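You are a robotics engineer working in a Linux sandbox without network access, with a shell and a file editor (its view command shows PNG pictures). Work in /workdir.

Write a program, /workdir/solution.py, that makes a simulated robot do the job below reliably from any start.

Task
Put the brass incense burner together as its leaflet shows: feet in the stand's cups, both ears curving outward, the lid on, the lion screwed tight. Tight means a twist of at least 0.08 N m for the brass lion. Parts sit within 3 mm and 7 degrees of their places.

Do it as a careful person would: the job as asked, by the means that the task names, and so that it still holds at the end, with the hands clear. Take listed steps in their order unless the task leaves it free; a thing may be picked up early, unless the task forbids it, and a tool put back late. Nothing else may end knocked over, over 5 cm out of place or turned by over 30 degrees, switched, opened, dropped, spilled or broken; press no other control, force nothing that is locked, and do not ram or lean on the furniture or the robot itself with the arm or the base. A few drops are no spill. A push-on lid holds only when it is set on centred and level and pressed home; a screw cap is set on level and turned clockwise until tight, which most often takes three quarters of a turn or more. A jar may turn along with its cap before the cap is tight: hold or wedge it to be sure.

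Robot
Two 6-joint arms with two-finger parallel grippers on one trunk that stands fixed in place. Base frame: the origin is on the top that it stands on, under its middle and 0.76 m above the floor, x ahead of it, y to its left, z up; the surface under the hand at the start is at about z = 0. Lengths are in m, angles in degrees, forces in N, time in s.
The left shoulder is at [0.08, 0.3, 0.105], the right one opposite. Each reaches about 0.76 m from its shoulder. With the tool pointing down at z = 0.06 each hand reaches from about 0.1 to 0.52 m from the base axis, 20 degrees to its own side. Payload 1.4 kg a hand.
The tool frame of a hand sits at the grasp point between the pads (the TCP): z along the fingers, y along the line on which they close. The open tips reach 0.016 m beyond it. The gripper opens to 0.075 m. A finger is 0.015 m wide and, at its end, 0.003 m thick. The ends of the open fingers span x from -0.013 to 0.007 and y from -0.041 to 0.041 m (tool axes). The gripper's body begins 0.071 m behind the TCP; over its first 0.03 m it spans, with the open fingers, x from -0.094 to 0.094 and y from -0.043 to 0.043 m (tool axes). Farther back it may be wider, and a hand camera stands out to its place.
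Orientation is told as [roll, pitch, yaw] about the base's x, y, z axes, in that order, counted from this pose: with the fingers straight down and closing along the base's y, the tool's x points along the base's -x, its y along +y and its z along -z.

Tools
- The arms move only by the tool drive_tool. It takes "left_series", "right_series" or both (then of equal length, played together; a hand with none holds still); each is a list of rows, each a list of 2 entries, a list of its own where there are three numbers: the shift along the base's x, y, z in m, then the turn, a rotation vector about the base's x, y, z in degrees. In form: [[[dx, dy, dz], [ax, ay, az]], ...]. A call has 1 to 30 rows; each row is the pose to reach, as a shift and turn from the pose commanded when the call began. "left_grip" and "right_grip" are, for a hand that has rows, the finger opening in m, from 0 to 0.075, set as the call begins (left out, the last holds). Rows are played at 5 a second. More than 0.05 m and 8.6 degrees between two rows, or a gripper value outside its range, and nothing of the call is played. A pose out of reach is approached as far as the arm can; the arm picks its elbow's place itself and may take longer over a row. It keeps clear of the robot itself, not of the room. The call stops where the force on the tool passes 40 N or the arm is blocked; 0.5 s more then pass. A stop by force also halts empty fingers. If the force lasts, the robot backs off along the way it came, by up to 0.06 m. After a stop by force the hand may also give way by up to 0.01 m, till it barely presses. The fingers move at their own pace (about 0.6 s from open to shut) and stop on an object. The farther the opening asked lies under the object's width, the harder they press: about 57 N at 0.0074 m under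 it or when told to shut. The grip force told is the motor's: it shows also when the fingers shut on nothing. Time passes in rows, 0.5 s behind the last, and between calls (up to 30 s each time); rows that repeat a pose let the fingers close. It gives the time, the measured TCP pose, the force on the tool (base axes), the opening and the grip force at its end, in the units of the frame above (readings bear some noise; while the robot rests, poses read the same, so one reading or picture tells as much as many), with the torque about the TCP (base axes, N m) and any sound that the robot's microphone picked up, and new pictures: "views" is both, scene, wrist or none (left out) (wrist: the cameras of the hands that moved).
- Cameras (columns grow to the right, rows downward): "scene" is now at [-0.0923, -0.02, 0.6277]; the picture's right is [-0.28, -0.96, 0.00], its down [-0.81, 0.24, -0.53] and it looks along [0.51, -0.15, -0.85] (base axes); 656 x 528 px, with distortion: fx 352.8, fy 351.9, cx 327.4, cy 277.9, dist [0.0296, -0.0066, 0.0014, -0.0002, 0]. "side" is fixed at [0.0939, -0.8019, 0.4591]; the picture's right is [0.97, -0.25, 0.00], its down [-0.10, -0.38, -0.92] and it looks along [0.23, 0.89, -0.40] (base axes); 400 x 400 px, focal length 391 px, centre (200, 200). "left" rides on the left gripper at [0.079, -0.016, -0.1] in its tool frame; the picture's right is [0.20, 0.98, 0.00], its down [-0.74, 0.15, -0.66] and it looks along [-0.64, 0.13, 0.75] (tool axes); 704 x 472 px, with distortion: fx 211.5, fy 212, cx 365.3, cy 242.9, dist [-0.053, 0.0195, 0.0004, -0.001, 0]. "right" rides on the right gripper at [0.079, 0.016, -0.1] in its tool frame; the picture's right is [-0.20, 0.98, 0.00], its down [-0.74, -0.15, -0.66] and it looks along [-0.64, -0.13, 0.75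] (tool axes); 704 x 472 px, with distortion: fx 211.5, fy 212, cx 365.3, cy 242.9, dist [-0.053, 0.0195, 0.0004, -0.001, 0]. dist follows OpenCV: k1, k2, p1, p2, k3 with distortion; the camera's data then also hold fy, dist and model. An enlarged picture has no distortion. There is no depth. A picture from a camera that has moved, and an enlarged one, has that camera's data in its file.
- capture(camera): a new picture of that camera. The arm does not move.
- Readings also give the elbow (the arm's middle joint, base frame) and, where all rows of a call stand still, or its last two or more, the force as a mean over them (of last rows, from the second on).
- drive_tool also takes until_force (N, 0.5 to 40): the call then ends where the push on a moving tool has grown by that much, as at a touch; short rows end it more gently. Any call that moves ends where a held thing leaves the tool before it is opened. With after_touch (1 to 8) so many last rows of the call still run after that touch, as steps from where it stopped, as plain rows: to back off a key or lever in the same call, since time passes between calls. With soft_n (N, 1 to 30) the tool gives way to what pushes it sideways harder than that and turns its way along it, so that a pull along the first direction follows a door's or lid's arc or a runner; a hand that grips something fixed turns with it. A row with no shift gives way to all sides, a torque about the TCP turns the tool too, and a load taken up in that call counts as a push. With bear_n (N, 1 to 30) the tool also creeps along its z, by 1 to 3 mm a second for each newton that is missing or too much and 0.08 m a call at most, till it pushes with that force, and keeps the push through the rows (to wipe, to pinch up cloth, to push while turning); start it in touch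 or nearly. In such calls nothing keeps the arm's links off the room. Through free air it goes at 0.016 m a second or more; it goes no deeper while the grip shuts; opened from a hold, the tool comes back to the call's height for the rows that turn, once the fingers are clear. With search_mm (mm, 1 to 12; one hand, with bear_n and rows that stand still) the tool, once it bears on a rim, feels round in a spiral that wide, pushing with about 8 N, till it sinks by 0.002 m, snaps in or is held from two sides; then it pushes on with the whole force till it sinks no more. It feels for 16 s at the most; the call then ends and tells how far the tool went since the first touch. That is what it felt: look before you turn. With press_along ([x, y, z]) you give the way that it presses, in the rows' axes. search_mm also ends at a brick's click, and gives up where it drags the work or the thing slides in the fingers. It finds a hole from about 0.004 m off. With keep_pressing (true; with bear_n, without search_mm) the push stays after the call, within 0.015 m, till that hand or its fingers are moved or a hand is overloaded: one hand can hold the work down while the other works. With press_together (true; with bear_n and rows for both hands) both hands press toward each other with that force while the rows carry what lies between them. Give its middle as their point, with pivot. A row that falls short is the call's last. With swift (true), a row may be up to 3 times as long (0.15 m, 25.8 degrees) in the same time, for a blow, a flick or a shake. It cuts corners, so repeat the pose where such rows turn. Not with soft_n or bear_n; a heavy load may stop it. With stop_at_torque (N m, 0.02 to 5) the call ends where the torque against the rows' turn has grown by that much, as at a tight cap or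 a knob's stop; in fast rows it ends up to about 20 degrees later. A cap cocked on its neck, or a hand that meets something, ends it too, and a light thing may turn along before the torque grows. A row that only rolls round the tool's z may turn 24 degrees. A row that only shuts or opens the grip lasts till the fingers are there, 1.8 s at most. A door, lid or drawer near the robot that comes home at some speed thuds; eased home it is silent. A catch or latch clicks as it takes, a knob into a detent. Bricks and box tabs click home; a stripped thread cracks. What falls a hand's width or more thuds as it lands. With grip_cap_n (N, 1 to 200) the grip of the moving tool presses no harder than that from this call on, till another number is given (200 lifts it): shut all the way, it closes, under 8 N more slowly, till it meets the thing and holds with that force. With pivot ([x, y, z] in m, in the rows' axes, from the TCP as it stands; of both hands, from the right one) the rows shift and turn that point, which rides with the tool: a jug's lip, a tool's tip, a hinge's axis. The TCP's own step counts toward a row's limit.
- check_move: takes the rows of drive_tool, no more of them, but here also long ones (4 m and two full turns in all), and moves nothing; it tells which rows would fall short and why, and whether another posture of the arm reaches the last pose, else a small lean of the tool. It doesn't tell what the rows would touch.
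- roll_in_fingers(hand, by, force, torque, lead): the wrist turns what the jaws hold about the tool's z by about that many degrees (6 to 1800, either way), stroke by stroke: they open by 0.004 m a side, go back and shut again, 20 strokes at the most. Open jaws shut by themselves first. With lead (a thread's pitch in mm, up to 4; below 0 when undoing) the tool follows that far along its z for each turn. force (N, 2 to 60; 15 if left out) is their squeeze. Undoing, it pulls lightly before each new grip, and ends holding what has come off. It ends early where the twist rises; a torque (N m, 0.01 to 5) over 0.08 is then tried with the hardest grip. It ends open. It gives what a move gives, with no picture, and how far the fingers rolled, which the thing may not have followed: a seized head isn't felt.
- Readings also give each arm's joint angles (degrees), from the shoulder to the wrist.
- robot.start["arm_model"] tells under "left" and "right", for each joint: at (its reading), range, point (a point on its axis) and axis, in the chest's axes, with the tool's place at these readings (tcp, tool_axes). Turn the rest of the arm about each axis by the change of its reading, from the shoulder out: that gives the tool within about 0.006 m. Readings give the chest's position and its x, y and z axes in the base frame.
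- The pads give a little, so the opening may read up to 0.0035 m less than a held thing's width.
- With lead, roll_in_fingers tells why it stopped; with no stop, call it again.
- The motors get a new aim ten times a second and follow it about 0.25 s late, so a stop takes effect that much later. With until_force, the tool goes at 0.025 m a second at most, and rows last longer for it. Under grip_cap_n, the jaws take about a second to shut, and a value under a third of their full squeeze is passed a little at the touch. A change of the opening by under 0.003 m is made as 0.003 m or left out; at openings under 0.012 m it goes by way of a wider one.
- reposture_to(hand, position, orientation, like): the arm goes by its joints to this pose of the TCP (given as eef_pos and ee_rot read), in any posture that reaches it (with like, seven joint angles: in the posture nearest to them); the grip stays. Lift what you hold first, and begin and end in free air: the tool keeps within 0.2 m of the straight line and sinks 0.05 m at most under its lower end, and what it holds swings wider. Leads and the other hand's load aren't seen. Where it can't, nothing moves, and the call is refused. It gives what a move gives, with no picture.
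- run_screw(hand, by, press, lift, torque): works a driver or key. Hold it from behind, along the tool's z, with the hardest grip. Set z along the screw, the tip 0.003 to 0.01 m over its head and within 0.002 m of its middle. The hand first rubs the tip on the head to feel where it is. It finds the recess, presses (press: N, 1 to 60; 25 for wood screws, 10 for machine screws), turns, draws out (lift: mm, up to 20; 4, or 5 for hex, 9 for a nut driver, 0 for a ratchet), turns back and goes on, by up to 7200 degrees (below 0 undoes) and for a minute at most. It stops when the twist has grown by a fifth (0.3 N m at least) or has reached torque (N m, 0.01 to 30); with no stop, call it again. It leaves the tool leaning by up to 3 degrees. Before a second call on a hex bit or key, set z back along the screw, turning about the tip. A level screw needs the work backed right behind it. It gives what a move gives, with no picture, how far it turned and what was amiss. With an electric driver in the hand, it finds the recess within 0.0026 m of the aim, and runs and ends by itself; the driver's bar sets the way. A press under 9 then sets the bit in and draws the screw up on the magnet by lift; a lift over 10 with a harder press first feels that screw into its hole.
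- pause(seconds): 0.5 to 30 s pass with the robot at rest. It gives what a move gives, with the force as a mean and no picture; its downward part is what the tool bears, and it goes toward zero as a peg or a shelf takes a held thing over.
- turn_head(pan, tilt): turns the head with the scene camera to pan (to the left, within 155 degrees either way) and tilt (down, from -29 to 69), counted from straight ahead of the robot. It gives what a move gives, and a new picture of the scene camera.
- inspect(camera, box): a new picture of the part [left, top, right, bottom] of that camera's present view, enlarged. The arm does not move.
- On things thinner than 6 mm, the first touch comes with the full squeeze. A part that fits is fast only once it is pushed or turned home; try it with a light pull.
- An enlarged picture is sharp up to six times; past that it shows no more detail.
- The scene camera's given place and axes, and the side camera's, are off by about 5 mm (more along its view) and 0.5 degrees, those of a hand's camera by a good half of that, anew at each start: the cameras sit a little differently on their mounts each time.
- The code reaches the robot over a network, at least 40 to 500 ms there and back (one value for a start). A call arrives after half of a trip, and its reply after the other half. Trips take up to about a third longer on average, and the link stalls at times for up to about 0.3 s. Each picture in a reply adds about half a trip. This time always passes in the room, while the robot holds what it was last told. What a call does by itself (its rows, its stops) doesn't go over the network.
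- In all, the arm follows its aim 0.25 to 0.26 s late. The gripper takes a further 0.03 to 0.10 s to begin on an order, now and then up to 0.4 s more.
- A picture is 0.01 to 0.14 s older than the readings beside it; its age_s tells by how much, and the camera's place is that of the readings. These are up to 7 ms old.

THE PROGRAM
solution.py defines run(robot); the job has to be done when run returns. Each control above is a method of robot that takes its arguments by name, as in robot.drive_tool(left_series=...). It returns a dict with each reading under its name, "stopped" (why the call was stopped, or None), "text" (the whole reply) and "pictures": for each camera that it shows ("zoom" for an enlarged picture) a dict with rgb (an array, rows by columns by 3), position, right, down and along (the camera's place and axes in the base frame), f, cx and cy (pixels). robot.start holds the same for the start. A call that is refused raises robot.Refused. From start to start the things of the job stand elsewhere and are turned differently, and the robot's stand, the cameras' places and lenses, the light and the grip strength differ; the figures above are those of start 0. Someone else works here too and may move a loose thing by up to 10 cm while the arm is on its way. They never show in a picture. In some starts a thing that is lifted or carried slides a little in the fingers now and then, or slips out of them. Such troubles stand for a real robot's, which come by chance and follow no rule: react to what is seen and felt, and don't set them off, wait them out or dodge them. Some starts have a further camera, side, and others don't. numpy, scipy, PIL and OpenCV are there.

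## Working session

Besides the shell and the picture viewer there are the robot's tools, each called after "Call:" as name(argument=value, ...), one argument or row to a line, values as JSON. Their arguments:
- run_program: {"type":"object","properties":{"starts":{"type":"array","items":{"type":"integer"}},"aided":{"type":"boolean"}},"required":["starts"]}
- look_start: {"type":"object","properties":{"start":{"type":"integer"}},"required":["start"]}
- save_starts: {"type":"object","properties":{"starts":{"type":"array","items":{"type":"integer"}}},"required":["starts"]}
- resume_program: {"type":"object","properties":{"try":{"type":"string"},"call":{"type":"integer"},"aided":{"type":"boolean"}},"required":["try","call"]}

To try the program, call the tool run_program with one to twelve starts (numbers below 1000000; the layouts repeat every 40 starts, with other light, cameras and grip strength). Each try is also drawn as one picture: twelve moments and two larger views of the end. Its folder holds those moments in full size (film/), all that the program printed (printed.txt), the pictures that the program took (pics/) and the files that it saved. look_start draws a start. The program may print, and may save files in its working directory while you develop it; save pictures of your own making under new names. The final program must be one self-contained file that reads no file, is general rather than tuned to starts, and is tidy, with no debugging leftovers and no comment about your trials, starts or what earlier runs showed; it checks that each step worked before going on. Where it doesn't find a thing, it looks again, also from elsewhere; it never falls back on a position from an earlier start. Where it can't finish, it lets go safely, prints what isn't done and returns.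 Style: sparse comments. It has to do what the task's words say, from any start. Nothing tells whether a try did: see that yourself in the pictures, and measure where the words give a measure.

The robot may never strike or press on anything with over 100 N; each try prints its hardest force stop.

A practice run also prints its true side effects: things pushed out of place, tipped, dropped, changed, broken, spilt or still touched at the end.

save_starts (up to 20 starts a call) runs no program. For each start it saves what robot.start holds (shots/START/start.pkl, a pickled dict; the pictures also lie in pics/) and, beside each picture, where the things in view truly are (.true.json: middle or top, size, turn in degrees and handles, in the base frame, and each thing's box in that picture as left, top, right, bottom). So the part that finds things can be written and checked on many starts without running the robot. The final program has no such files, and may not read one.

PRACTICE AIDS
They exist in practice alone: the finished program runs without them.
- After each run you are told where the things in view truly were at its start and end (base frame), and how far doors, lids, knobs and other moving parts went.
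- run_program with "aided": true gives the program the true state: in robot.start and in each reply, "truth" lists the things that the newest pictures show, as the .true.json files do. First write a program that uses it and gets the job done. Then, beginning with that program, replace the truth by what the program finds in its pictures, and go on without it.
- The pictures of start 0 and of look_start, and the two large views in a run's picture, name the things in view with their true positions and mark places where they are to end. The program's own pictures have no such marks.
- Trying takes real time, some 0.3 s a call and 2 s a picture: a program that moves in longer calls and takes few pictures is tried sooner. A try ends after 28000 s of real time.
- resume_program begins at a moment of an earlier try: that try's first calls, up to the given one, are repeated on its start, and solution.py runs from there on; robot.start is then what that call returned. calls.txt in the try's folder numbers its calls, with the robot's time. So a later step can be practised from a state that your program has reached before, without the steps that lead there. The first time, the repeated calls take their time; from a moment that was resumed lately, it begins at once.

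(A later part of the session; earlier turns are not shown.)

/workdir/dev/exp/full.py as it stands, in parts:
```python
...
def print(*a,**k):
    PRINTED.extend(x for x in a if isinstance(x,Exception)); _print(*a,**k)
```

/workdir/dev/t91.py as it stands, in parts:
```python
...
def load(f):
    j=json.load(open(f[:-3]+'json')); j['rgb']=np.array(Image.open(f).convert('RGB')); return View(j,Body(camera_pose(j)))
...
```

```bash
cd /workdir/dev; python3 - <<'E'
import glob,json
d='/workdir/runs/057_start223'; calls=[l.split() for l in open(d+'/calls.txt')]
ins=[(int(c[0]),float(c[1])) for c in calls if c[-1]=='inspect']; fs=sorted(glob.glob(d+'/pics/*_zoom.json'),key=lambda f:int(f.split('/')[-1].split('_')[0]))
print(len(ins),len(fs))
for (n,t),f in zip(ins,fs):
    if 100<t<720:
        j=json.load(open(f)); p=j['position']
        print('%d@%.0f%s'%(n,t,'S' if p[2]>0.5 else 'W(%.0f,%.0f,%.0f)'%tuple(100*x for x in p)),end=' ')
E
```

```text
512 512
40@110W(19,-7,11) 41@110S 42@127W(19,-7,11) 43@127S 46@137W(24,-29,11) 47@137S 49@141W(24,-29,8) 50@141S 57@159S 58@160S 59@160S 60@160S 63@181W(26,-2,22) 64@181S 65@182W(26,-2,22) 66@182S 68@186W(28,-2,19) 69@186S 77@203W(28,-3,20) 78@203S 79@209W(28,-3,20) 80@209S 82@216W(21,21,22) 83@216S 89@226W(21,20,20) 90@226S 96@237W(21,20,18) 97@238S 101@245W(21,23,24) 102@245S 105@256S 106@256S 107@256S 108@257S 111@268W(35,-6,15) 112@269S 113@269W(35,-6,15) 114@269S 116@273W(37,-6,11) 117@273S 135@304W(37,-5,12) 136@305S 138@308W(38,-5,13) 139@308S 142@322W(21,15,22) 143@322S 144@323W(21,14,22) 145@324W(21,14,22) 146@325S 152@339W(14,25,26) 153@339S 157@344W(14,25,26) 158@344S 162@349W(14,25,26) 163@349S 165@352S 166@352S 167@353S 168@353S 171@364W(21,14,22) 172@364S 173@365W(21,14,22) 174@367W(21,14,22) 175@367S 180@378W(15,25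,26) 181@378S 183@381S 184@381S 185@382S 186@382S 188@392W(21,14,22) 189@392S 190@393W(21,14,22) 191@395W(21,14,22) 192@395S 197@406W(14,25,25) 198@406S 200@410S 201@410S 202@410S 203@410S 206@423W(18,-12,26) 207@424S 217@451S 218@451S 219@452S 220@452S 225@461S 226@462S 227@462S 228@462S 230@473W(9,-22,29) 231@474W(9,-22,29) 232@474W(9,-22,29) 233@474W(9,-22,29) 234@479S 235@479S 236@479S 237@480S 240@497W(14,-12,23) 241@497S 243@501W(8,-16,21) 244@501S 251@515S 252@515S 253@516S 254@516S 256@538W(18,-28,22) 257@538S 259@542W(17,-22,17) 260@543S 266@554S 267@555S 268@555S 269@555S 271@572W(11,21,29) 272@572W(11,21,29) 273@573W(11,21,29) 274@573W(11,21,29) 275@574S 276@574S 277@575S 278@575S 281@589W(17,-27,24) 282@590S 284@593W(14,-22,21) 285@594S 291@605S 292@605S 293@605S 294@606S 296@619W(9,-21,29) 297@619W(9,-21,29) 298@619S 300@623W(16,-22,26) 301@623S 304@634W(13,23,29) 305@635W(13,23,29) 306@635W(13,23,29) 307@635W(13,23,29) 308@636W(13,23,29) 309@636W(13,23,29) 310@637S 311@637S 312@638S 313@638S 316@649W(13,-24,29) 317@649W(13,-24,29) 318@650W(13,-24,29) 319@650W(13,-24,29) 320@650W(13,-24,29) 321@650W(13,-24,29) 322@651S 323@652S 324@652S 325@652S 328@664W(8,2,31) 329@665W(8,2,31) 330@665W(8,2,31) 331@665W(8,2,31) 332@666W(8,2,31) 333@666W(8,2,31) 334@667S 335@667S 336@668S 337@668S 340@682W(30,37,29) 341@682W(30,37,29) 342@682W(30,37,29) 343@683W(30,37,29) 344@684S 345@684S 346@684S 347@685S 350@700W(29,-38,29) 351@700W(29,-38,29) 352@700W(29,-38,29) 353@701W(29,-38,29) 354@702S 355@702S 356@702S 357@702S 360@718W(17,-27,24) 361@718S 
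```

View /workdir/runs/057_start223/film.png

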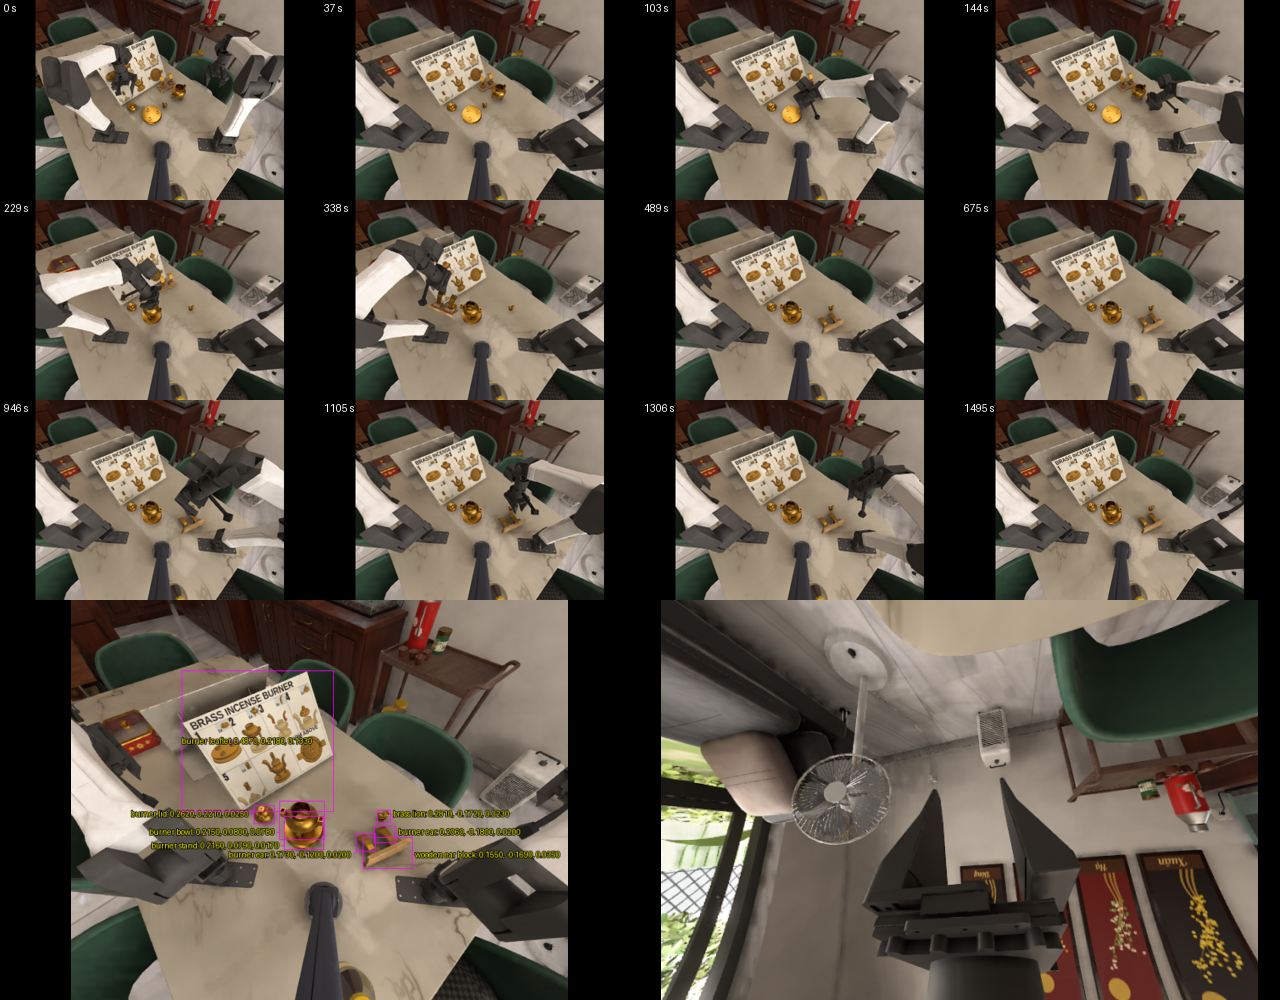

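```bash
cd /workdir/dev; cmp final_c.py ../solution.py && echo same; wc -l src/*.py; cat src/70_handle.py
```

```text
same
    86 src/00_math.py
    76 src/10_kin.py
   108 src/20_mesh.py
   103 src/25_parts.py
   240 src/30_vision.py
    35 src/35_pictures.py
   157 src/37_search.py
   102 src/40_arm.py
   183 src/45_hand.py
   356 src/50_table.py
   197 src/55_paths.py
   133 src/60_plan.py
   285 src/65_steps.py
   188 src/70_handle.py
   157 src/80_screw.py
   126 src/89_job.py
  2532 total


# ---------------------------------------------------------------- taking and setting down

# How deep each part goes into its seat, its weight, the grip on it, and the height of the end that goes in first.
DEPTH = {"bowl": 0.008, "ear": 0.017, "lid": 0.007, "lion": 0.0045}
WEIGHT = {"bowl": 4.0, "ear": 0.7, "lid": 0.8, "lion": 0.7}
SQUEEZE = {"bowl": 40, "ear": 200, "lid": 25, "lion": 25}
TIP = {"bowl": 0, "ear": -0.017, "lid": 0, "lion": 0}


def rocked(T, angle):
    """Poses that rock a part about its own x and y."""
    turns = np.arange(9) * np.pi / 4 if angle else [0]
    return [T @ pose(axes=rot(angle * np.array([np.sin(t), np.sin(2 * t), 0]))) for t in turns]


class Hands(Planner):
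    """Takes parts up, passes them on and sets them down."""

    def beside(self, part):
        """A part, and what is near enough to be measured with it."""
        if part.carrier or part is self.stand:
            return [part, *(p for p in self.burner() if p is not part)]
        in_block = self.loose(part) and self.block.sure and np.linalg.norm(self.block.middle - part.middle) < 0.07
        return [part, self.block] if in_block else [part]

    def approach(self, arm, part, grip, lift=0.5):
        """Brings the open fingers to just short of a grip, by sight."""
        self.travel(arm, arm.joints_for(backed(part.T @ grip.hand, APPROACH, lift)), grip.opening)
        self.look(arm, self.beside(part), [part] if part.carrier else None)
        if self.loose(part):
            self.glance(arm)
        self.slide(arm, backed(part.T @ grip.hand, 0.025, lift))
        self.look(arm, self.beside(part), [part] if part.carrier else None)

    def grasp(self, arm, part, grip, squeeze=None):
        arm.settle(self.slide(arm, part.T @ grip.hand, 0.004), PAD, 1.2 * MM, 4)
        if np.linalg.norm(apply(arm.true(arm.q), PAD) - apply(part.T @ grip.hand, PAD)) > 6 * MM:
            raise Trouble(f"the fingers do not get to the {part.kind}")
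        arm.set_grip(0, grip_cap_n=squeeze or SQUEEZE[part.kind])
        if not -0.005 < arm.gap - grip.width < 0.004:
            raise Trouble(f"the fingers missed the {part.kind}")
        part.unseat()
        part.astray = False
        arm.held, arm.hold, arm.grip, arm.setbacks = part, inv(grip.hand), grip, 0
        arm.weight, arm.weight_at = WEIGHT[part.kind], apply(arm.hold, part.shape.middle)

    def release(self, arm):
        arm.expect()
        arm.held, arm.weight = None, 0
        arm.play([arm.q + arm.lead(arm.q)] * 2)
        arm.set_grip(arm.opening)
        self.back_off(arm)

    def carry(self, arm, poses):
        """Leads the load through some poses."""
        path = [arm.joints_for(T @ inv(arm.hold)) for T in poses]
        if (arm.chain.room(np.array(path)) < -DEG).any():
            raise Trouble("a pose is out of reach")
        arm.follow(path, learn=False)

    def draw_out(self, arm, ear, block):
        """Works an ear up out of its socket in small steps, and rocks it if it sticks there."""
        upright = pose(ear.T[:3, 3], rot(EZ * yaw_of(ear.T)))
        for rock in (0, 2.5 * DEG, 5 * DEG):
            for height in np.arange(0, 0.034, 0.003):
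                tenon = shifted(upright, (height - 0.01) * EZ)
                self.carry(arm, [T @ pose(0.01 * EZ) for T in rocked(tenon, rock)])
                lifted = offset(arm.true(arm.q) @ arm.hold, upright)[2]
                if lifted > 0.021 or height - lifted > 0.014:
                    break
            with contextlib.suppress(Trouble):
                self.look(arm, block, grip=doubt(1.5, 1.5, 3, 3))
                if offset(ear.T, upright)[2] > 0.016:
                    return
            self.slide(arm, upright @ inv(arm.hold), 0.003, learn=False)
        self.release(arm)
        raise Trouble("the ear sticks in its socket")

    def pick(self, arm, part, grip):
        self.approach(arm, part, grip)
        if part.carrier and part.sit():
            return self.back_off(arm)
        block, end = [p for p in self.beside(part) if p is self.block], shifted(part.T @ grip.hand, HOVER * EZ)
        self.grasp(arm, part, grip)
        if part.kind == "ear" and part.T[2, 2] > 0.9:
            self.draw_out(arm, part, block)
        self.slide(arm, end, 0.004, learn=False)
        self.look(arm, [], grip=doubt(1.5, 1.5, 3, 3))

    def stand_up(self, arm, grip, hanging):
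        """Lifts the toppled bowl in so light a grip that it swings upright."""
        self.approach(arm, self.bowl, grip)
        self.grasp(arm, self.bowl, grip, 12)
        self.slide(arm, hanging, 0.004, learn=False)
        arm.set_grip(0, grip_cap_n=SQUEEZE["bowl"])
        arm.hold = max((pivoted(np.eye(4), angle * DEG) @ arm.hold for angle in range(0, 360, 3)),
                       key=lambda hold: (hanging @ hold)[2, 2])
        arm.weight_at = apply(arm.hold, self.bowl.shape.middle)
        self.look(arm, [], grip=doubt(2, 2, 6, 6))

    def shove(self, part, arm, hand, push):
        grip = Grip(inv(part.T) @ hand, 0, 0.002, 0)
        self.approach(arm, part, grip)
        start = shifted(hand, (part.T @ grip.hand - hand)[:3, 3] * [1, 1, 0])
        arm.settle(self.slide(arm, start, 0.004), FINGERTIP, 1.5 * MM, 3)
        self.slide(arm, shifted(start, push), 0.004, learn=False)
        part.T, part.sure, part.astray, part.last_place = None, False, True, part.middle + push
        self.back_off(arm)

    def hand_over(self, giver, place, grip):
        part, taker = giver.held, self.other(giver)
        self.travel(giver, giver.joints_for(place @ inv(giver.hold)))
        self.look(giver, [])
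        self.approach(taker, part, grip, 0)
        self.grasp(taker, part, grip)
        self.release(giver)
        self.park(giver)
        self.look(taker, [], grip=doubt(1.5, 1.5, 3, 3))

    def put_down(self, arm, place):
        part = arm.held
        self.travel(arm, arm.joints_for(shifted(place, HOVER * EZ) @ inv(arm.hold)))
        for height in (0.012, 0.004):
            if arm.misses < 3:
                self.look(arm, [])
            self.slide(arm, shifted(place, height * EZ) @ inv(arm.hold), 0.004)
        self.slide(arm, shifted(place, -0.003 * EZ) @ inv(arm.hold), 0.002, learn=False)
        self.release(arm)
        part.T, part.sure = place, False
        part.detours += 1

    def watch(self, arm, carrier):
        """Measures the load against its carrier."""
        self.look(arm, self.beside(carrier), [arm.held, carrier])

    def sunk(self, arm):
        """Tells whether an arm's load has gone down into a seat."""
        miss = self.nearest_seat(arm.held, arm.true(arm.q) @ arm.hold)[1]
        return np.hypot(*miss[:2]) < 3 * MM and abs(miss[2]) < 2.2 * MM and np.linalg.norm(miss[3:5]) < 8 * DEG

    def align(self, arm, carrier, seat, height):
        """Holds the load this high over its seat, by sight."""
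        part, tip = arm.held, TIP[arm.held.kind] * EZ
        for _ in range(5):
            self.watch(arm, carrier)
            goal = shifted(carrier.T @ seat, height * EZ)
            miss, turn = apply(goal, tip) - apply(part.T, tip), np.linalg.norm(offset(goal, part.T)[3:])
            if np.hypot(*miss[:2]) < 0.8 * MM and abs(miss[2]) < 2 * MM and turn < 1.5 * DEG or self.sunk(arm):
                return
            if np.linalg.norm(miss) > 3 * MM:
                self.slide(arm, goal @ inv(arm.hold))
            arm.settle(self.vetted(arm, arm.joints_for(goal @ inv(arm.hold))), apply(arm.hold, tip), 0.6 * MM, 4)

    def lower(self, arm, carrier, seat, drift):
        """Lowers the load into its seat, against a drift that is expected on the way. Tells whether it went in."""
        part, depth, goal, left = arm.held, DEPTH[arm.held.kind], shifted(carrier.T @ seat, -drift), np.inf
        for height in (*np.arange(depth, 0, -0.004), 0, -0.002, -0.004):
            path = self.line(arm, shifted(goal, height * EZ) @ inv(arm.hold), 0.002)
            before, left = left, offset(arm.true(arm.q) @ arm.hold, goal)[2]
            lag = 6 * MM if left < depth + 2.5 * MM else 12 * MM
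            if not path or left > max(depth - 2 * MM, height + lag, before - 1.5 * MM):
                break
            arm.follow(path, learn=False)
        for rock in (2 * DEG, 4 * DEG, 0):
            self.watch(arm, carrier)
            left = offset(part.T, carrier.T @ seat)[2]
            if left < 1.5 * MM or part is not self.lion and left > depth - 2.5 * MM or not rock:
                return left < 1.5 * MM
            self.carry(arm, rocked(shifted(carrier.T @ seat, -0.004 * EZ), rock))

    def seat(self, arm, seat):
        part, carrier, drift = arm.held, self.carrier_of(arm.held), np.zeros(3)
        self.travel(arm, arm.joints_for(shifted(carrier.T @ seat, HOVER * EZ) @ inv(arm.hold)))
        for _ in range(5):
            self.align(arm, carrier, seat, DEPTH[part.kind] + 0.005)
            if self.lower(arm, carrier, seat, drift):
                break
            miss = apply(part.T - carrier.T @ seat, TIP[part.kind] * EZ)
            drift[:2] = np.clip(drift + 0.6 * miss, -2.5 * MM, 2.5 * MM)[:2]
        else:
            raise Trouble(f"the {part.kind} does not go into its place")
        part.carrier, part.seat = carrier, seat
        self.release(arm)
        self.look(arm, self.beside(part), [part, carrier])
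        if not part.sit():
            raise Trouble(f"the {part.kind} did not stay in its place")
```

```bash
cd /workdir/dev; cat cp.py; ls /workdir; ls /workdir/* -d | head -30; python3 cp.py 057_start223 116 135 136 138 139 142; ls -la /tmp/m.png
```

```text
import sys,glob,json,numpy as np
from PIL import Image, ImageDraw
d='/workdir/runs/'+sys.argv[1]; calls=[l.split() for l in open(d+'/calls.txt')]
ins=[int(c[0]) for c in calls if c[-1]=='inspect']; fs=sorted(glob.glob(d+'/pics/*_zoom.png'),key=lambda f:int(f.split('/')[-1].split('_')[0]))
print(len(ins),len(fs)); ims=[]
for n in map(int,sys.argv[2:]):
    f=fs[ins.index(n)]; i=Image.open(f).convert('RGB'); j=json.load(open(f[:-3]+'json')); print(n,f[-14:],j['position'],j['along'])
    i=i.resize((400,int(i.height*400/i.width))); ImageDraw.Draw(i).text((3,3),str(n),fill=(255,0,0)); ims.append(i)
H=max(i.height for i in ims); M=Image.new('RGB',(1600,H*((len(ims)+3)//4)))
for k,i in enumerate(ims): M.paste(i,(k%4*400,k//4*H))
M.save('/tmp/m.png')
dev
pics
runs
shots
solution.py
start0
/workdir/dev
/workdir/pics
/workdir/runs
/workdir/shots
/workdir/solution.py
/workdir/start0
512 512
116 s/139_zoom.png [0.3703, -0.0611, 0.1141] [0.7343, 0.6784, -0.0254]
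135 s/160_zoom.png [0.3747, -0.0456, 0.12] [0.7269, 0.6867, -0.0077]
136 s/161_zoom.png [-0.0903, 0.0057, 0.627] [0.5171, 0.0421, -0.8549]
138 s/163_zoom.png [0.3779, -0.0486, 0.1312] [0.7282, 0.6851, -0.0184]
139 s/164_zoom.png [-0.0903, 0.0057, 0.627] [0.5171, 0.0421, -0.8549]
142 s/168_zoom.png [0.2087, 0.1451, 0.2187] [-0.0194, -0.9977, 0.0643]
-rw-r--r-- 1 agent agent 1004040 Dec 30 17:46 /tmp/m.png
```

View /tmp/m.png

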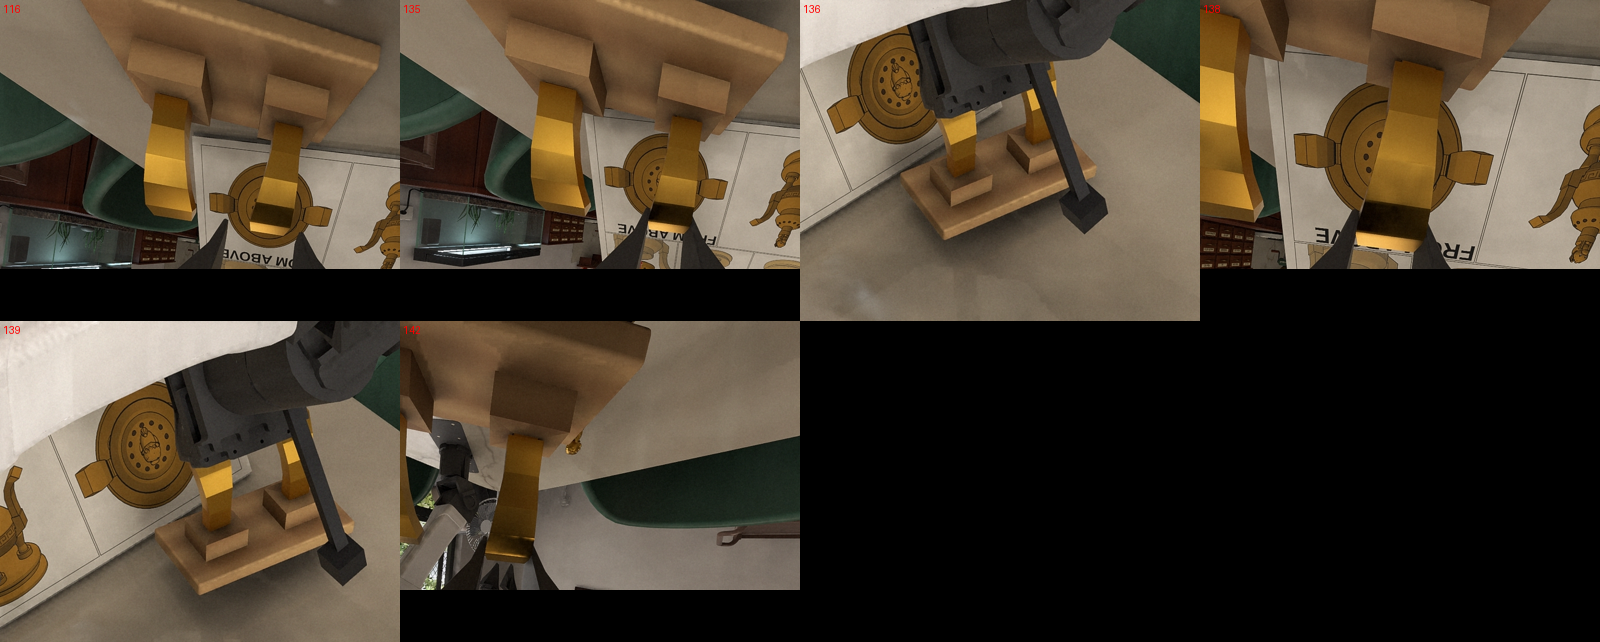

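```bash
cd /workdir/dev; sed -n 108,166p ../runs/057_start223/calls.txt | cut -c1-200; cat ../runs/057_start223/printed.txt | head -40; ls ../runs/057_start223
```

```text
108 256.6 s inspect
109 266.0 s drive_tool
110 268.1 s drive_tool
111 268.4 s inspect
112 268.6 s inspect
113 269.1 s inspect
114 269.4 s inspect
115 272.8 s drive_tool
116 273.1 s inspect
117 273.4 s inspect
118 276.5 s drive_tool
119 278.2 s drive_tool
120 279.9 s drive_tool
121 281.6 s drive_tool
122 283.3 s drive_tool
123 284.8 s drive_tool
124 286.5 s drive_tool
125 288.2 s drive_tool
126 290.0 s drive_tool
127 291.7 s drive_tool
128 293.6 s drive_tool
129 295.3 s drive_tool
130 297.1 s drive_tool
131 298.8 s drive_tool
132 300.5 s drive_tool
133 302.3 s drive_tool
134 304.0 s drive_tool
135 304.2 s inspect
136 304.6 s inspect
137 307.5 s drive_tool
138 307.8 s inspect
139 308.1 s inspect
140 316.4 s drive_tool
141 321.5 s drive_tool
142 321.8 s inspect
143 322.1 s inspect
144 323.0 s inspect
145 324.5 s inspect
146 324.8 s inspect
147 327.1 s drive_tool
148 328.2 s drive_tool
149 329.7 s drive_tool
150 332.7 s drive_tool
151 338.4 s drive_tool
152 338.6 s inspect
153 338.9 s inspect
154 340.8 s drive_tool
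155 341.9 s drive_tool
156 343.4 s drive_tool
157 343.6 s inspect
158 343.9 s inspect
159 345.9 s drive_tool
160 347.0 s drive_tool
161 348.5 s drive_tool
162 348.8 s inspect
163 349.1 s inspect
164 351.8 s drive_tool
165 352.0 s inspect
166 352.3 s inspect
Trying again: the bowl is not where it was expected
Trying again: the block has been moved
Trying again: the ear has been moved
Trying again: the bowl is not where it was expected
Trying again: the bowl is not where it was expected
Trying again: the ear is not to be found
Trying again: the ear is not where it was expected
Trying again: the ear is not where it was expected
Trying again: the ear is not where it was expected
Trying again: the ear is not where it was expected
Trying again: the ear is not where it was expected
Trying again: the ear is not where it was expected
Trying again: the ear is not where it was expected
Trying again: the ear is not where it was expected
Trying again: the ear is not where it was expected
Trying again: the ear is not where it was expected
Trying again: the ear is not where it was expected
Trying again: the ear is not where it was expected
Trying again: the ear is not where it was expected
Trying again: the ear is not where it was expected
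Not done: the ear is not in its place; the ear is not in its place; the lid is not in its place; the lion is not in its place; the lion is not screwed tight
calls.txt
film
film.png
pics
printed.txt
solution.py
```

```bash
cd /workdir/dev; cat src/50_table.py; cat src/89_job.py
```

```text
# ---------------------------------------------------------------- what is where

TURN_STEP = {"bowl": 15, "block": 12, "ear": 12, "lion": 20, "stand": 360, "lid": 360}
WORK_AREA = np.array(list(itertools.product(np.linspace(0.05, 0.62, 8), np.linspace(-0.38, 0.32, 8), (0, 0.1))))
WELL_SEEN = 0.42


def turned(degrees):
    return pose(axes=rot(EZ * degrees * DEG))


SEATS = {"bowl": [pose([0, 0, 26.5 * MM]) @ turned(yaw) for yaw in (0, 120, 240)],
         "ear": [turned(yaw) @ pose([SOCKET_OUT * MM, 0, SOCKET_TOP * MM]) for yaw in (0, 180)],
         "lid": [pose([0, 0, (NECK_TOP - 6.8) * MM]) @ turned(yaw) for yaw in range(0, 360, 30)],
         "lion": [pose([0, 0, (KNOB_TOP + 3) * MM]) @ turned(yaw) for yaw in range(0, 360, 10)]}


class Moved(Trouble):
    """A thing is no longer where it was seen."""


class Part(Body):
    """A thing of the job. It rests on the table, is held, or is seated on a carrier."""

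    def __init__(self, kind):
        super().__init__(None, SHAPES[kind])
        self.kind, self.carrier, self.seat = kind, None, None
        self.sure, self.astray, self.home = False, False, False
        self.support, self.detours, self.alarms = 0, 0, 0
        self.last_place = WORK_AREA.mean(0) * [1, 1, 0]

    @property
    def middle(self):
        return apply(self.T, self.shape.middle)

    def play(self):
        """How far it may lie off its seat."""
        return doubt(0.5, 1, 2, 3) if self.kind == "ear" else doubt(0.7, 1, 0.7, 0.1 if self.kind == "lid" else 2)

    def sit(self):
        """Judges from the last fit whether it sits in its place on its carrier."""
        relative = inv(self.carrier.T) @ self.T
        seats = SEATS[self.kind]
        if self.kind in ("lid", "lion"):
            height = relative[2, 3] if self.kind == "lion" else seats[0][2, 3]
            seats = [pose([0, 0, min(height, seats[0][2, 3] + 0.5 * MM)], rot(EZ * yaw_of(relative)))]
        seat = min(seats, key=lambda s: np.abs(s - relative).sum())
        miss = offset(relative, seat)
        self.home = np.hypot(*miss[:2]) < 2.5 * MM and abs(miss[2]) < 2 * MM and np.linalg.norm(miss[3:]) < 6 * DEG
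        self.seat = seat if self.home else relative
        return self.home

    def unseat(self):
        self.carrier, self.seat, self.home = None, None, False

    def suppose(self, T, xy=2, yaw=2):
        """Expects it to rest about there."""
        level = self.kind != "ear" and T[2, 2] > (0.99 if self.kind == "lion" else 0.999)
        yaw = 0.1 if level and self.kind == "lid" else yaw
        if level and self.carrier is None:
            T = pose([*T[:2, 3], 0], rot(EZ * yaw_of(T)))
        if self.carrier:
            self.expect(T, doubt(xy + 3, 3, 3, yaw + 3))
        elif level:
            self.expect(T, doubt(xy, 0.3, 0.15, yaw))
        else:
            self.expect(T, doubt(xy, 0.6 * xy, 1.5 * yaw, yaw) if self.astray else doubt(xy, 1.2, 3, yaw))


class Table:
    """The parts, as the cameras find them."""

    def __init__(self, robot):
        self.robot = robot
        self.arms = [Arm(robot, side) for side in ("left", "right")]
        picture = robot.start["pictures"]["scene"]
        self.head = Body(camera_pose(picture), None, doubt(0.1, 8, 0.6, 0.01))
        self.camera = View(picture, self.head)
        self.parts = [Part(kind) for kind in ("stand", "bowl", "lid", "block", "ear", "ear", "lion")]
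        self.stand, self.bowl, self.lid, self.block, *self.ears, self.lion = self.parts
        self.pieces = [self.bowl, *self.ears, self.lid, self.lion]
        self.leaflet, self.easels, self.chart = None, [], None

    def carrier_of(self, part):
        return {"bowl": self.stand, "lion": self.lid}.get(part.kind, self.bowl)

    def open_seats(self, part):
        """The seats that a part can be in as things stand."""
        carrier = self.carrier_of(part)
        taken = [other.seat for other in self.pieces if other is not part and other.home]
        ready = part in self.pieces and (carrier.sure if carrier is self.stand else carrier.home)
        return [seat for seat in SEATS[part.kind] if not any(seat is other for other in taken)] if ready else []

    def nearest_seat(self, part, T):
        """The open seat that is nearest to a pose, and the step from there to the pose."""
        seats = [(seat, offset(T, self.carrier_of(part).T @ seat)) for seat in self.open_seats(part)]
        return min(seats, key=lambda s: np.linalg.norm(s[1] * [1, 1, 1, 0.05, 0.05, 0.05]), default=(None, np.ones(6)))

    def holder(self, part):
        return next((arm for arm in self.arms if arm.held is part), None)

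    def loose(self, part):
        return part.carrier is None and not self.holder(part)

    def placed(self):
        return [part for part in self.parts if part.T is not None]

    def burner(self):
        return [self.stand, *(part for part in self.pieces if part.carrier)]

    def in_sight(self, view, part):
        blockers = [*self.placed(), *self.screens()]
        return len(view.contour(part, blockers)[0]) > max(0.5 * len(view.contour(part, [part])[0]), 40)

    def screens(self):
        return [screen for arm in self.arms for screen in arm.screens()]

    def links(self, parts):
        return [(part, part.carrier, part.seat, part.play()) for part in parts if part.carrier in parts]

    def fit_burner(self, view, T, blockers):
        """Fits the stand with all that sits on it, starting from a pose of the stand."""
        parts = self.burner()
        for part in parts:
            part.suppose(part.carrier.T @ part.seat if part.carrier else T, 5, 6)
        support = fit([view], parts, parts, blockers, (5, 2.5, 1.2), self.links(parts))
        for part in parts:
            part.support = support.get((view, part), 0)
        return np.mean([part.support for part in parts[:2] if part is self.stand or part.home])

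    def candidates(self, chart, part):
        if part is self.stand and self.bowl.carrier:
            cloud = np.vstack([apply(inv(part.T) @ member.T, member.shape.cloud) for member in self.burner()])
            whole = types.SimpleNamespace(cloud=cloud, middle=cloud.mean(0), tone="brass")
            return [T for _, T in chart.search(whole, [turned(yaw) for yaw in range(0, 360, 15)], 6)]
        poses = [resting(part.kind, down, yaw=yaw * DEG) for down in RESTS[part.kind]
                 for yaw in range(0, 360, TURN_STEP[part.kind] if down == UPRIGHT else min(TURN_STEP[part.kind], 20))]
        found = [T for _, T in chart.search(part.shape, poses, 8 if len(RESTS[part.kind]) > 2 else 3)]
        if part is self.stand:
            return [T @ turned(yaw) for T in found[:2] for yaw in range(0, 120, 12)]
        if part.kind == "ear" and self.block.T is not None:
            found += [self.block.T @ pose([x, 0, 0.028]) @ turned(yaw) for x in (-0.035, 0.035) for yaw in (90, -90)]
        return found

    def tumbled(self, view, chart, part, screens):
        """Poses in which a part that has fallen may lie, also leaning on or on top of something."""
        shape, supports = part.shape, [body for body in self.placed() if body.sure]
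        poses = [resting(part.kind, down, yaw=yaw * DEG) for down in directions(50) for yaw in range(0, 360, 30)]
        for _, T in chart.search(shape, poses, 14):
            part.expect(chart.tip(shape, T)[1], doubt(6, 6, 12, 12))
            fit([view], [part], [part], screens, (8, 4, 2))
            for height in np.arange(0, 0.04, 0.002):
                T = chart.at_height(shape, part.T, height)
                if all(body.shape.depth(apply(inv(body.T) @ T, shape.sparse)) < 2 * MM for body in supports):
                    yield T
                    break

    def find_seated(self, view, part, blockers):
        """Tells whether a missing part lies in one of its seats after all."""
        carrier, before, results = self.carrier_of(part), part.T, []
        for seat in self.open_seats(part)[::{"lid": 12, "lion": 3}.get(part.kind, 1)]:
            part.expect(carrier.T @ seat, doubt(2, 2, 3, 10))
            results.append((fit([view], [part], [part], blockers, (3, 2, 1.2)).get((view, part), 0), part.T))
        support, part.T = max([(0.5, before), *results], key=first)
        if support > 0.5:
            part.carrier = carrier
            part.sit()
        return support > 0.5

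    def judge(self, view, chart, part, T, blockers):
        """Fits a part from this pose on. Returns how well edges and colours bear it out."""
        if part is self.stand:
            support = self.fit_burner(view, T, blockers)
            return support, 1 if self.bowl.carrier else chart.match(part.shape, part.T, 0)[0]
        part.suppose(T, 5, 8)
        support = fit([view], [part], [part], blockers, (5, 2.5, 1.2)).get((view, part), 0)
        return support, chart.match(part.shape, part.T, 0)[0]

    def find(self, view, wanted):
        """Confirms or searches the wanted parts in one view. Those that it finds become sure."""
        chart, screens = Chart(view), self.screens()
        if self.leaflet:
            chart.cover_leaflet(self.leaflet)

        def blockers():
            return screens + [p for p in self.placed() if p.sure]

        def accept(part):
            for member in self.burner() if part is self.stand else [part]:
                member.sure = True
                if member is not self.block:
                    chart.cover(member)

        def good(support, colour, least=WELL_SEEN):
            return support > least and colour > 0.35 and support + colour > 1.05

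        for part in self.placed():
            if part.sure and part.carrier is None:
                accept(part)
        for part in wanted:
            before = [(p, p.T) for p in self.placed()]
            least = 0.55 if part.astray else WELL_SEEN
            if part.T is not None and good(*self.judge(view, chart, part, part.T, blockers()), least):
                accept(part)
            else:
                for p, T in before:
                    p.T = T
        for part in (part for part in wanted if not part.sure):
            if self.find_seated(view, part, blockers()):
                accept(part)
                continue
            before, results = [(p, p.T) for p in self.parts], []
            poses = self.candidates(chart, part) + ([] if part.T is None else [part.T])
            if part.astray and part in self.pieces:
                poses += self.tumbled(view, chart, part, screens)
            for T in poses:
                if all(np.linalg.norm(apply(T, part.shape.middle) - p.middle) > 0.02 for p in self.placed() if p.sure):
                    results.append((self.judge(view, chart, part, T, blockers()), part.T))
            best = max(results, key=lambda r: sum(r[0]), default=None)
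            if best and good(*best[0]):
                self.judge(view, chart, part, best[1], blockers())
                accept(part)
            else:
                for p, T in before:
                    p.T = T
        return chart

    def wide_view(self, name, camera):
        strays = [part.last_place * [1, 1, 0] + AROUND * [0.25, 0.25, 0] for part in self.parts if part.astray]
        box = box_round(camera, np.vstack([WORK_AREA, *strays]))
        return box and View(mosaic(self.robot, name, box, camera.size), camera.body, camera.mount)

    def find_leaflet(self, view):
        """Finds the large parts, corrects the scene camera's pose by them, and finds the leaflet."""
        whole = View(self.robot.capture(camera="scene")["pictures"]["scene"], self.head)
        self.leaflet = leaflet_in(whole)
        self.find(view, self.parts[:3])
        upright = [part for part in self.parts[:3] if part.sure]
        for part in upright:
            part.suppose(part.T, 10, 3)
        fit([view], upright, [*upright, self.head], spans=(3, 1.5, 1.2))
        self.leaflet = leaflet_in(whole)
        self.easels = [] if self.leaflet else easels_in(whole)

    def overview(self):
        """Goes over the whole table with the scene camera. What is hidden from it keeps its place."""
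        for arm in self.arms:
            arm.expect()
        view = self.wide_view("scene", self.camera)
        if self.chart is None:
            self.find_leaflet(view)
        wanted = [part for part in self.parts if self.loose(part) and (not part.sure or self.in_sight(view, part))]
        for part in wanted:
            part.sure = False
        self.chart = self.find(view, wanted)
        if self.stand in wanted and self.stand.sure:
            gone = [part for part in self.burner()[1:] if part.support < 0.25 and self.in_sight(view, part)]
            gone += [part for part in self.burner()[1:] if part.carrier in gone and part not in gone]
            for part in gone:
                part.unseat()
                part.T, part.sure, part.astray = None, False, True
            if gone:
                self.find(view, gone)

    def zoom(self, name, camera, points):
        box = box_round(camera, points, camera.size / 6)
        if box:
            return View(self.robot.inspect(camera=name, box=box)["pictures"]["zoom"], camera.body, camera.mount)

    def glance(self, arm):
        """Checks that none of the loose things in sight has left its place."""
        for each in self.arms:
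            each.expect()
        things = [part for part in self.placed() if part.sure and self.loose(part) and part.alarms < 3]
        if not things:
            return
        points = np.vstack([apply(part.T, part.shape.hull) + margin for part in things for margin in 0.008 * AROUND])
        views = [self.zoom(arm.side, arm.camera, points), self.zoom("scene", self.camera, points)]
        for part in things:
            blockers, supports = [p for p in self.placed() if p is not part] + self.screens(), []
            for view in (view for view in views if view and self.in_sight(view, part)):
                twin = Body(part.T, part.shape, doubt(6, 3, 2, 4))
                supports += fit([view], [twin], [twin], blockers, (7, 3, 1.5)).values()
            if max(supports, default=1) < 0.22:
                part.sure, part.alarms = False, part.alarms + 1
                raise Moved(f"the {part.kind} has been moved")

    def measure(self, arm, subjects, focus, grip):
        """Fits hand, load and subjects in the hand's camera and the scene camera. Returns the views if that works."""
        bodies = [*subjects, arm.held] if arm.held else [*subjects]
        points = np.vstack([apply(p.T, p.shape.hull) for p in focus or bodies])
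        points = np.vstack([points + margin for margin in 0.008 * AROUND])
        wrist, scene = self.zoom(arm.side, arm.camera, points), self.zoom("scene", self.camera, points)
        views = [view for view in (wrist, scene) if view]
        blockers, before = [*self.placed(), *self.screens()], [(p, p.T) for p in bodies]
        for attempt in range(2):
            links = self.links(subjects)
            for part, T in before:
                part.suppose(T, 2 + 3 * attempt, 2 + 4 * attempt)
                if not self.loose(part) and not part.carrier:
                    part.expect(T, doubt(100, 100, 50, 50) if part is arm.held else doubt(4, 4, 2, 2))
            if arm.held:
                slack = doubt(0.7, 0.7, 1, 1) if grip is None else grip
                links.append((arm.held, arm.hand, arm.hold, slack + attempt * doubt(3, 3, 8, 8)))
            if wrist and not arm.held and (attempt or not arm.calibrated):
                aim(wrist, subjects, blockers, 3 if arm.calibrated else 8)
            spans = (10, 6, 3, 1.5, 1) if attempt or not arm.calibrated else (5, 2.5, 1.2, 0.8)
            support = fit(views, bodies, [arm.hand, *bodies], blockers, spans, links)
            seen = [max((support.get((view, part), 0) for view in views), default=0)
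                    for part in (bodies[0], arm.held or bodies[0])]
            crossings = [(scene, arm.held), *((wrist, part) for part in subjects)]
            ties = [support[key] for key in crossings if key in support]
            tied = max(ties, default=0) > WELL_SEEN if arm.calibrated else sum(ties) > 0.52 * len(ties)
            if min(seen) > WELL_SEEN and (tied or not subjects):
                arm.learn()
                if arm.held:
                    arm.hold = inv(arm.hand.T) @ arm.held.T
                return views
            arm.hand.T = arm.hand.expected
        for part, T in before:
            part.T = T

    def find_load(self, arm):
        """Searches the hand's camera for a load that has swung or slid in the fingers."""
        part, hand, results = arm.held, arm.hand.T, []
        view = self.zoom(arm.side, arm.camera, apply(hand, PAD) + 1.6 * part.shape.radius * AROUND)
        blockers, sag = [*self.placed(), *self.screens()], hand[:3, 1] * hand[2, 1] - EZ
        for angle, slid in itertools.product(range(-90, 91, 15), (0, 0.008)):
            part.expect(shifted(pivoted(hand, angle * DEG) @ arm.hold, slid * sag), doubt(4, 4, 8, 8))
            results.append((fit([view], [part], [part], blockers, (8, 4, 2, 1)).get((view, part), 0), part.T))
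        support, T = max(results, key=first)
        if support > WELL_SEEN:
            arm.hold = inv(hand) @ T
        arm.expect()
        return support > WELL_SEEN

    def look(self, arm, subjects, focus=None, grip=None):
        """Measures hand, load and subjects against each other.

        focus names the parts to zoom in on; grip is the doubt about a load that has just been gripped."""
        for each in self.arms:
            each.expect()
        hold, views = arm.hold, self.measure(arm, subjects, focus, grip)
        if not views and arm.held and self.find_load(arm):
            views = self.measure(arm, subjects, focus, doubt(1.5, 1.5, 3, 3))
        arm.misses = 0 if views else arm.misses + 1
        if not views:
            arm.hold, part = hold, subjects[0] if subjects else arm.held
            part.astray = self.loose(part)
            part.sure = not part.astray
            raise Trouble(f"the {part.kind} is not where it was expected")
        if arm.held and grip is None and np.linalg.norm(offset(arm.hold, hold)[3:]) > 10 * DEG:
            raise Trouble(f"the {arm.held.kind} has swung in the fingers")
        return views


# ---------------------------------------------------------------- the job

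ATTEMPTS = 20


class Job(Screwing):
    """Takes one step at a time from what the cameras show, and starts afresh after any trouble."""

    def undone(self):
        left = [f"the {part.kind} is not in its place" for part in self.pieces if not part.home]
        return left if self.tight else [*left, "the lion is not screwed tight"]

    def survey(self):
        self.park(*self.arms)
        self.overview()
        if not self.stand.sure:
            self.search([self.stand])
        if not self.stand.sure:
            raise Trouble("the stand is not to be found")
        for arm in self.arms:
            if arm.misses % 3 == 2 and not arm.held:
                arm.forget()
        if not all(arm.calibrated for arm in self.arms):
            for arm in self.arms:
                if not arm.calibrated:
                    self.calibrate(arm)
                    self.park(arm)
            self.search([part for part in self.parts if not part.sure])

    def advance(self):
        """Takes up the next part or, planning anew for the way in which it is held, takes it on."""
        steps = self.schedule()
        due = steps[0].part
        if not due.sure:
            if due.astray or due.T is None:
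                self.search([due])
            if not due.sure:
                due.astray = True
                raise Trouble(f"the {due.kind} is not to be found")
        toppled = not self.bowl.home and not self.holder(self.bowl) and self.bowl.T[2, 2] < 0.96
        part, move = (self.bowl, self.righting()) if toppled else self.choose(steps)
        if not move:
            return self.shove(part, *self.shoving(part))
        try:
            if toppled:
                self.stand_up(move.arm, move.grip, move.target)
            elif not move.arm.held:
                self.pick(move.arm, part, move.grip)
            elif move.seat is not None:
                self.seat(move.arm, move.seat)
            elif move.taken:
                self.hand_over(move.arm, move.target, move.taken)
            else:
                self.put_down(move.arm, move.target)
        except Trouble as trouble:
            if not isinstance(trouble, Moved):
                self.shun(part, move)
                move.arm.setbacks += 1
            raise

    def lose(self, arm):
        """Takes a load that is no longer held to have fallen, into its seat if it was just over it."""
        arm.expect()
        part, arm.held, arm.weight = arm.held, None, 0
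        part.sure, part.astray, part.last_place = False, True, part.middle
        seat, miss = self.nearest_seat(part, part.T)
        part.T = None
        if np.linalg.norm(miss[:3]) < 0.03:
            part.carrier, part.seat, part.T = self.carrier_of(part), seat, self.carrier_of(part).T @ seat

    def withdraw(self):
        """Frees the hands from whatever they were at. A load stays in the hand unless it is in its seat."""
        for arm in sorted(self.arms, key=lambda arm: bool(arm.held)):
            arm.play([arm.q + arm.lead(arm.q)] * 4)
            if arm.held and (arm.gap < 0.5 * arm.grip.width or self.sunk(arm)):
                self.lose(arm)
            if not arm.held:
                arm.set_grip(arm.opening)
            if np.abs(arm.q - arm.parking).max() > 5 * DEG:
                self.back_off(arm)
                with contextlib.suppress(Blocked):
                    self.park(arm)

    def work(self):
        self.survey()
        for _ in range(60):
            if not self.undone():
                return
            if all(part.home for part in self.pieces):
                self.screw()
            else:
                self.tight = False
                self.advance()
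            if not any(arm.held for arm in self.arms):
                self.survey()

    def let_go(self):
        self.withdraw()
        for arm in self.arms:
            if arm.held:
                self.put_down(arm, self.put_away(arm.held).target)
                self.park(arm)


def run(robot):
    job = Job(robot)
    for arm in job.arms:
        with contextlib.suppress(Trouble, robot.Refused):
            arm.follow([arm.tucked(0), arm.parking])
    for attempt in range(ATTEMPTS):
        try:
            if attempt:
                job.withdraw()
            job.work()
            break
        except Exception as trouble:
            print("Trying again:", trouble)
    for _ in range(3 if job.undone() else 0):
        try:
            job.let_go()
            break
        except Exception as trouble:
            print("Cannot let go yet:", trouble)
    print("Not done: " + "; ".join(job.undone()) if job.undone() else "The burner is assembled.")
```

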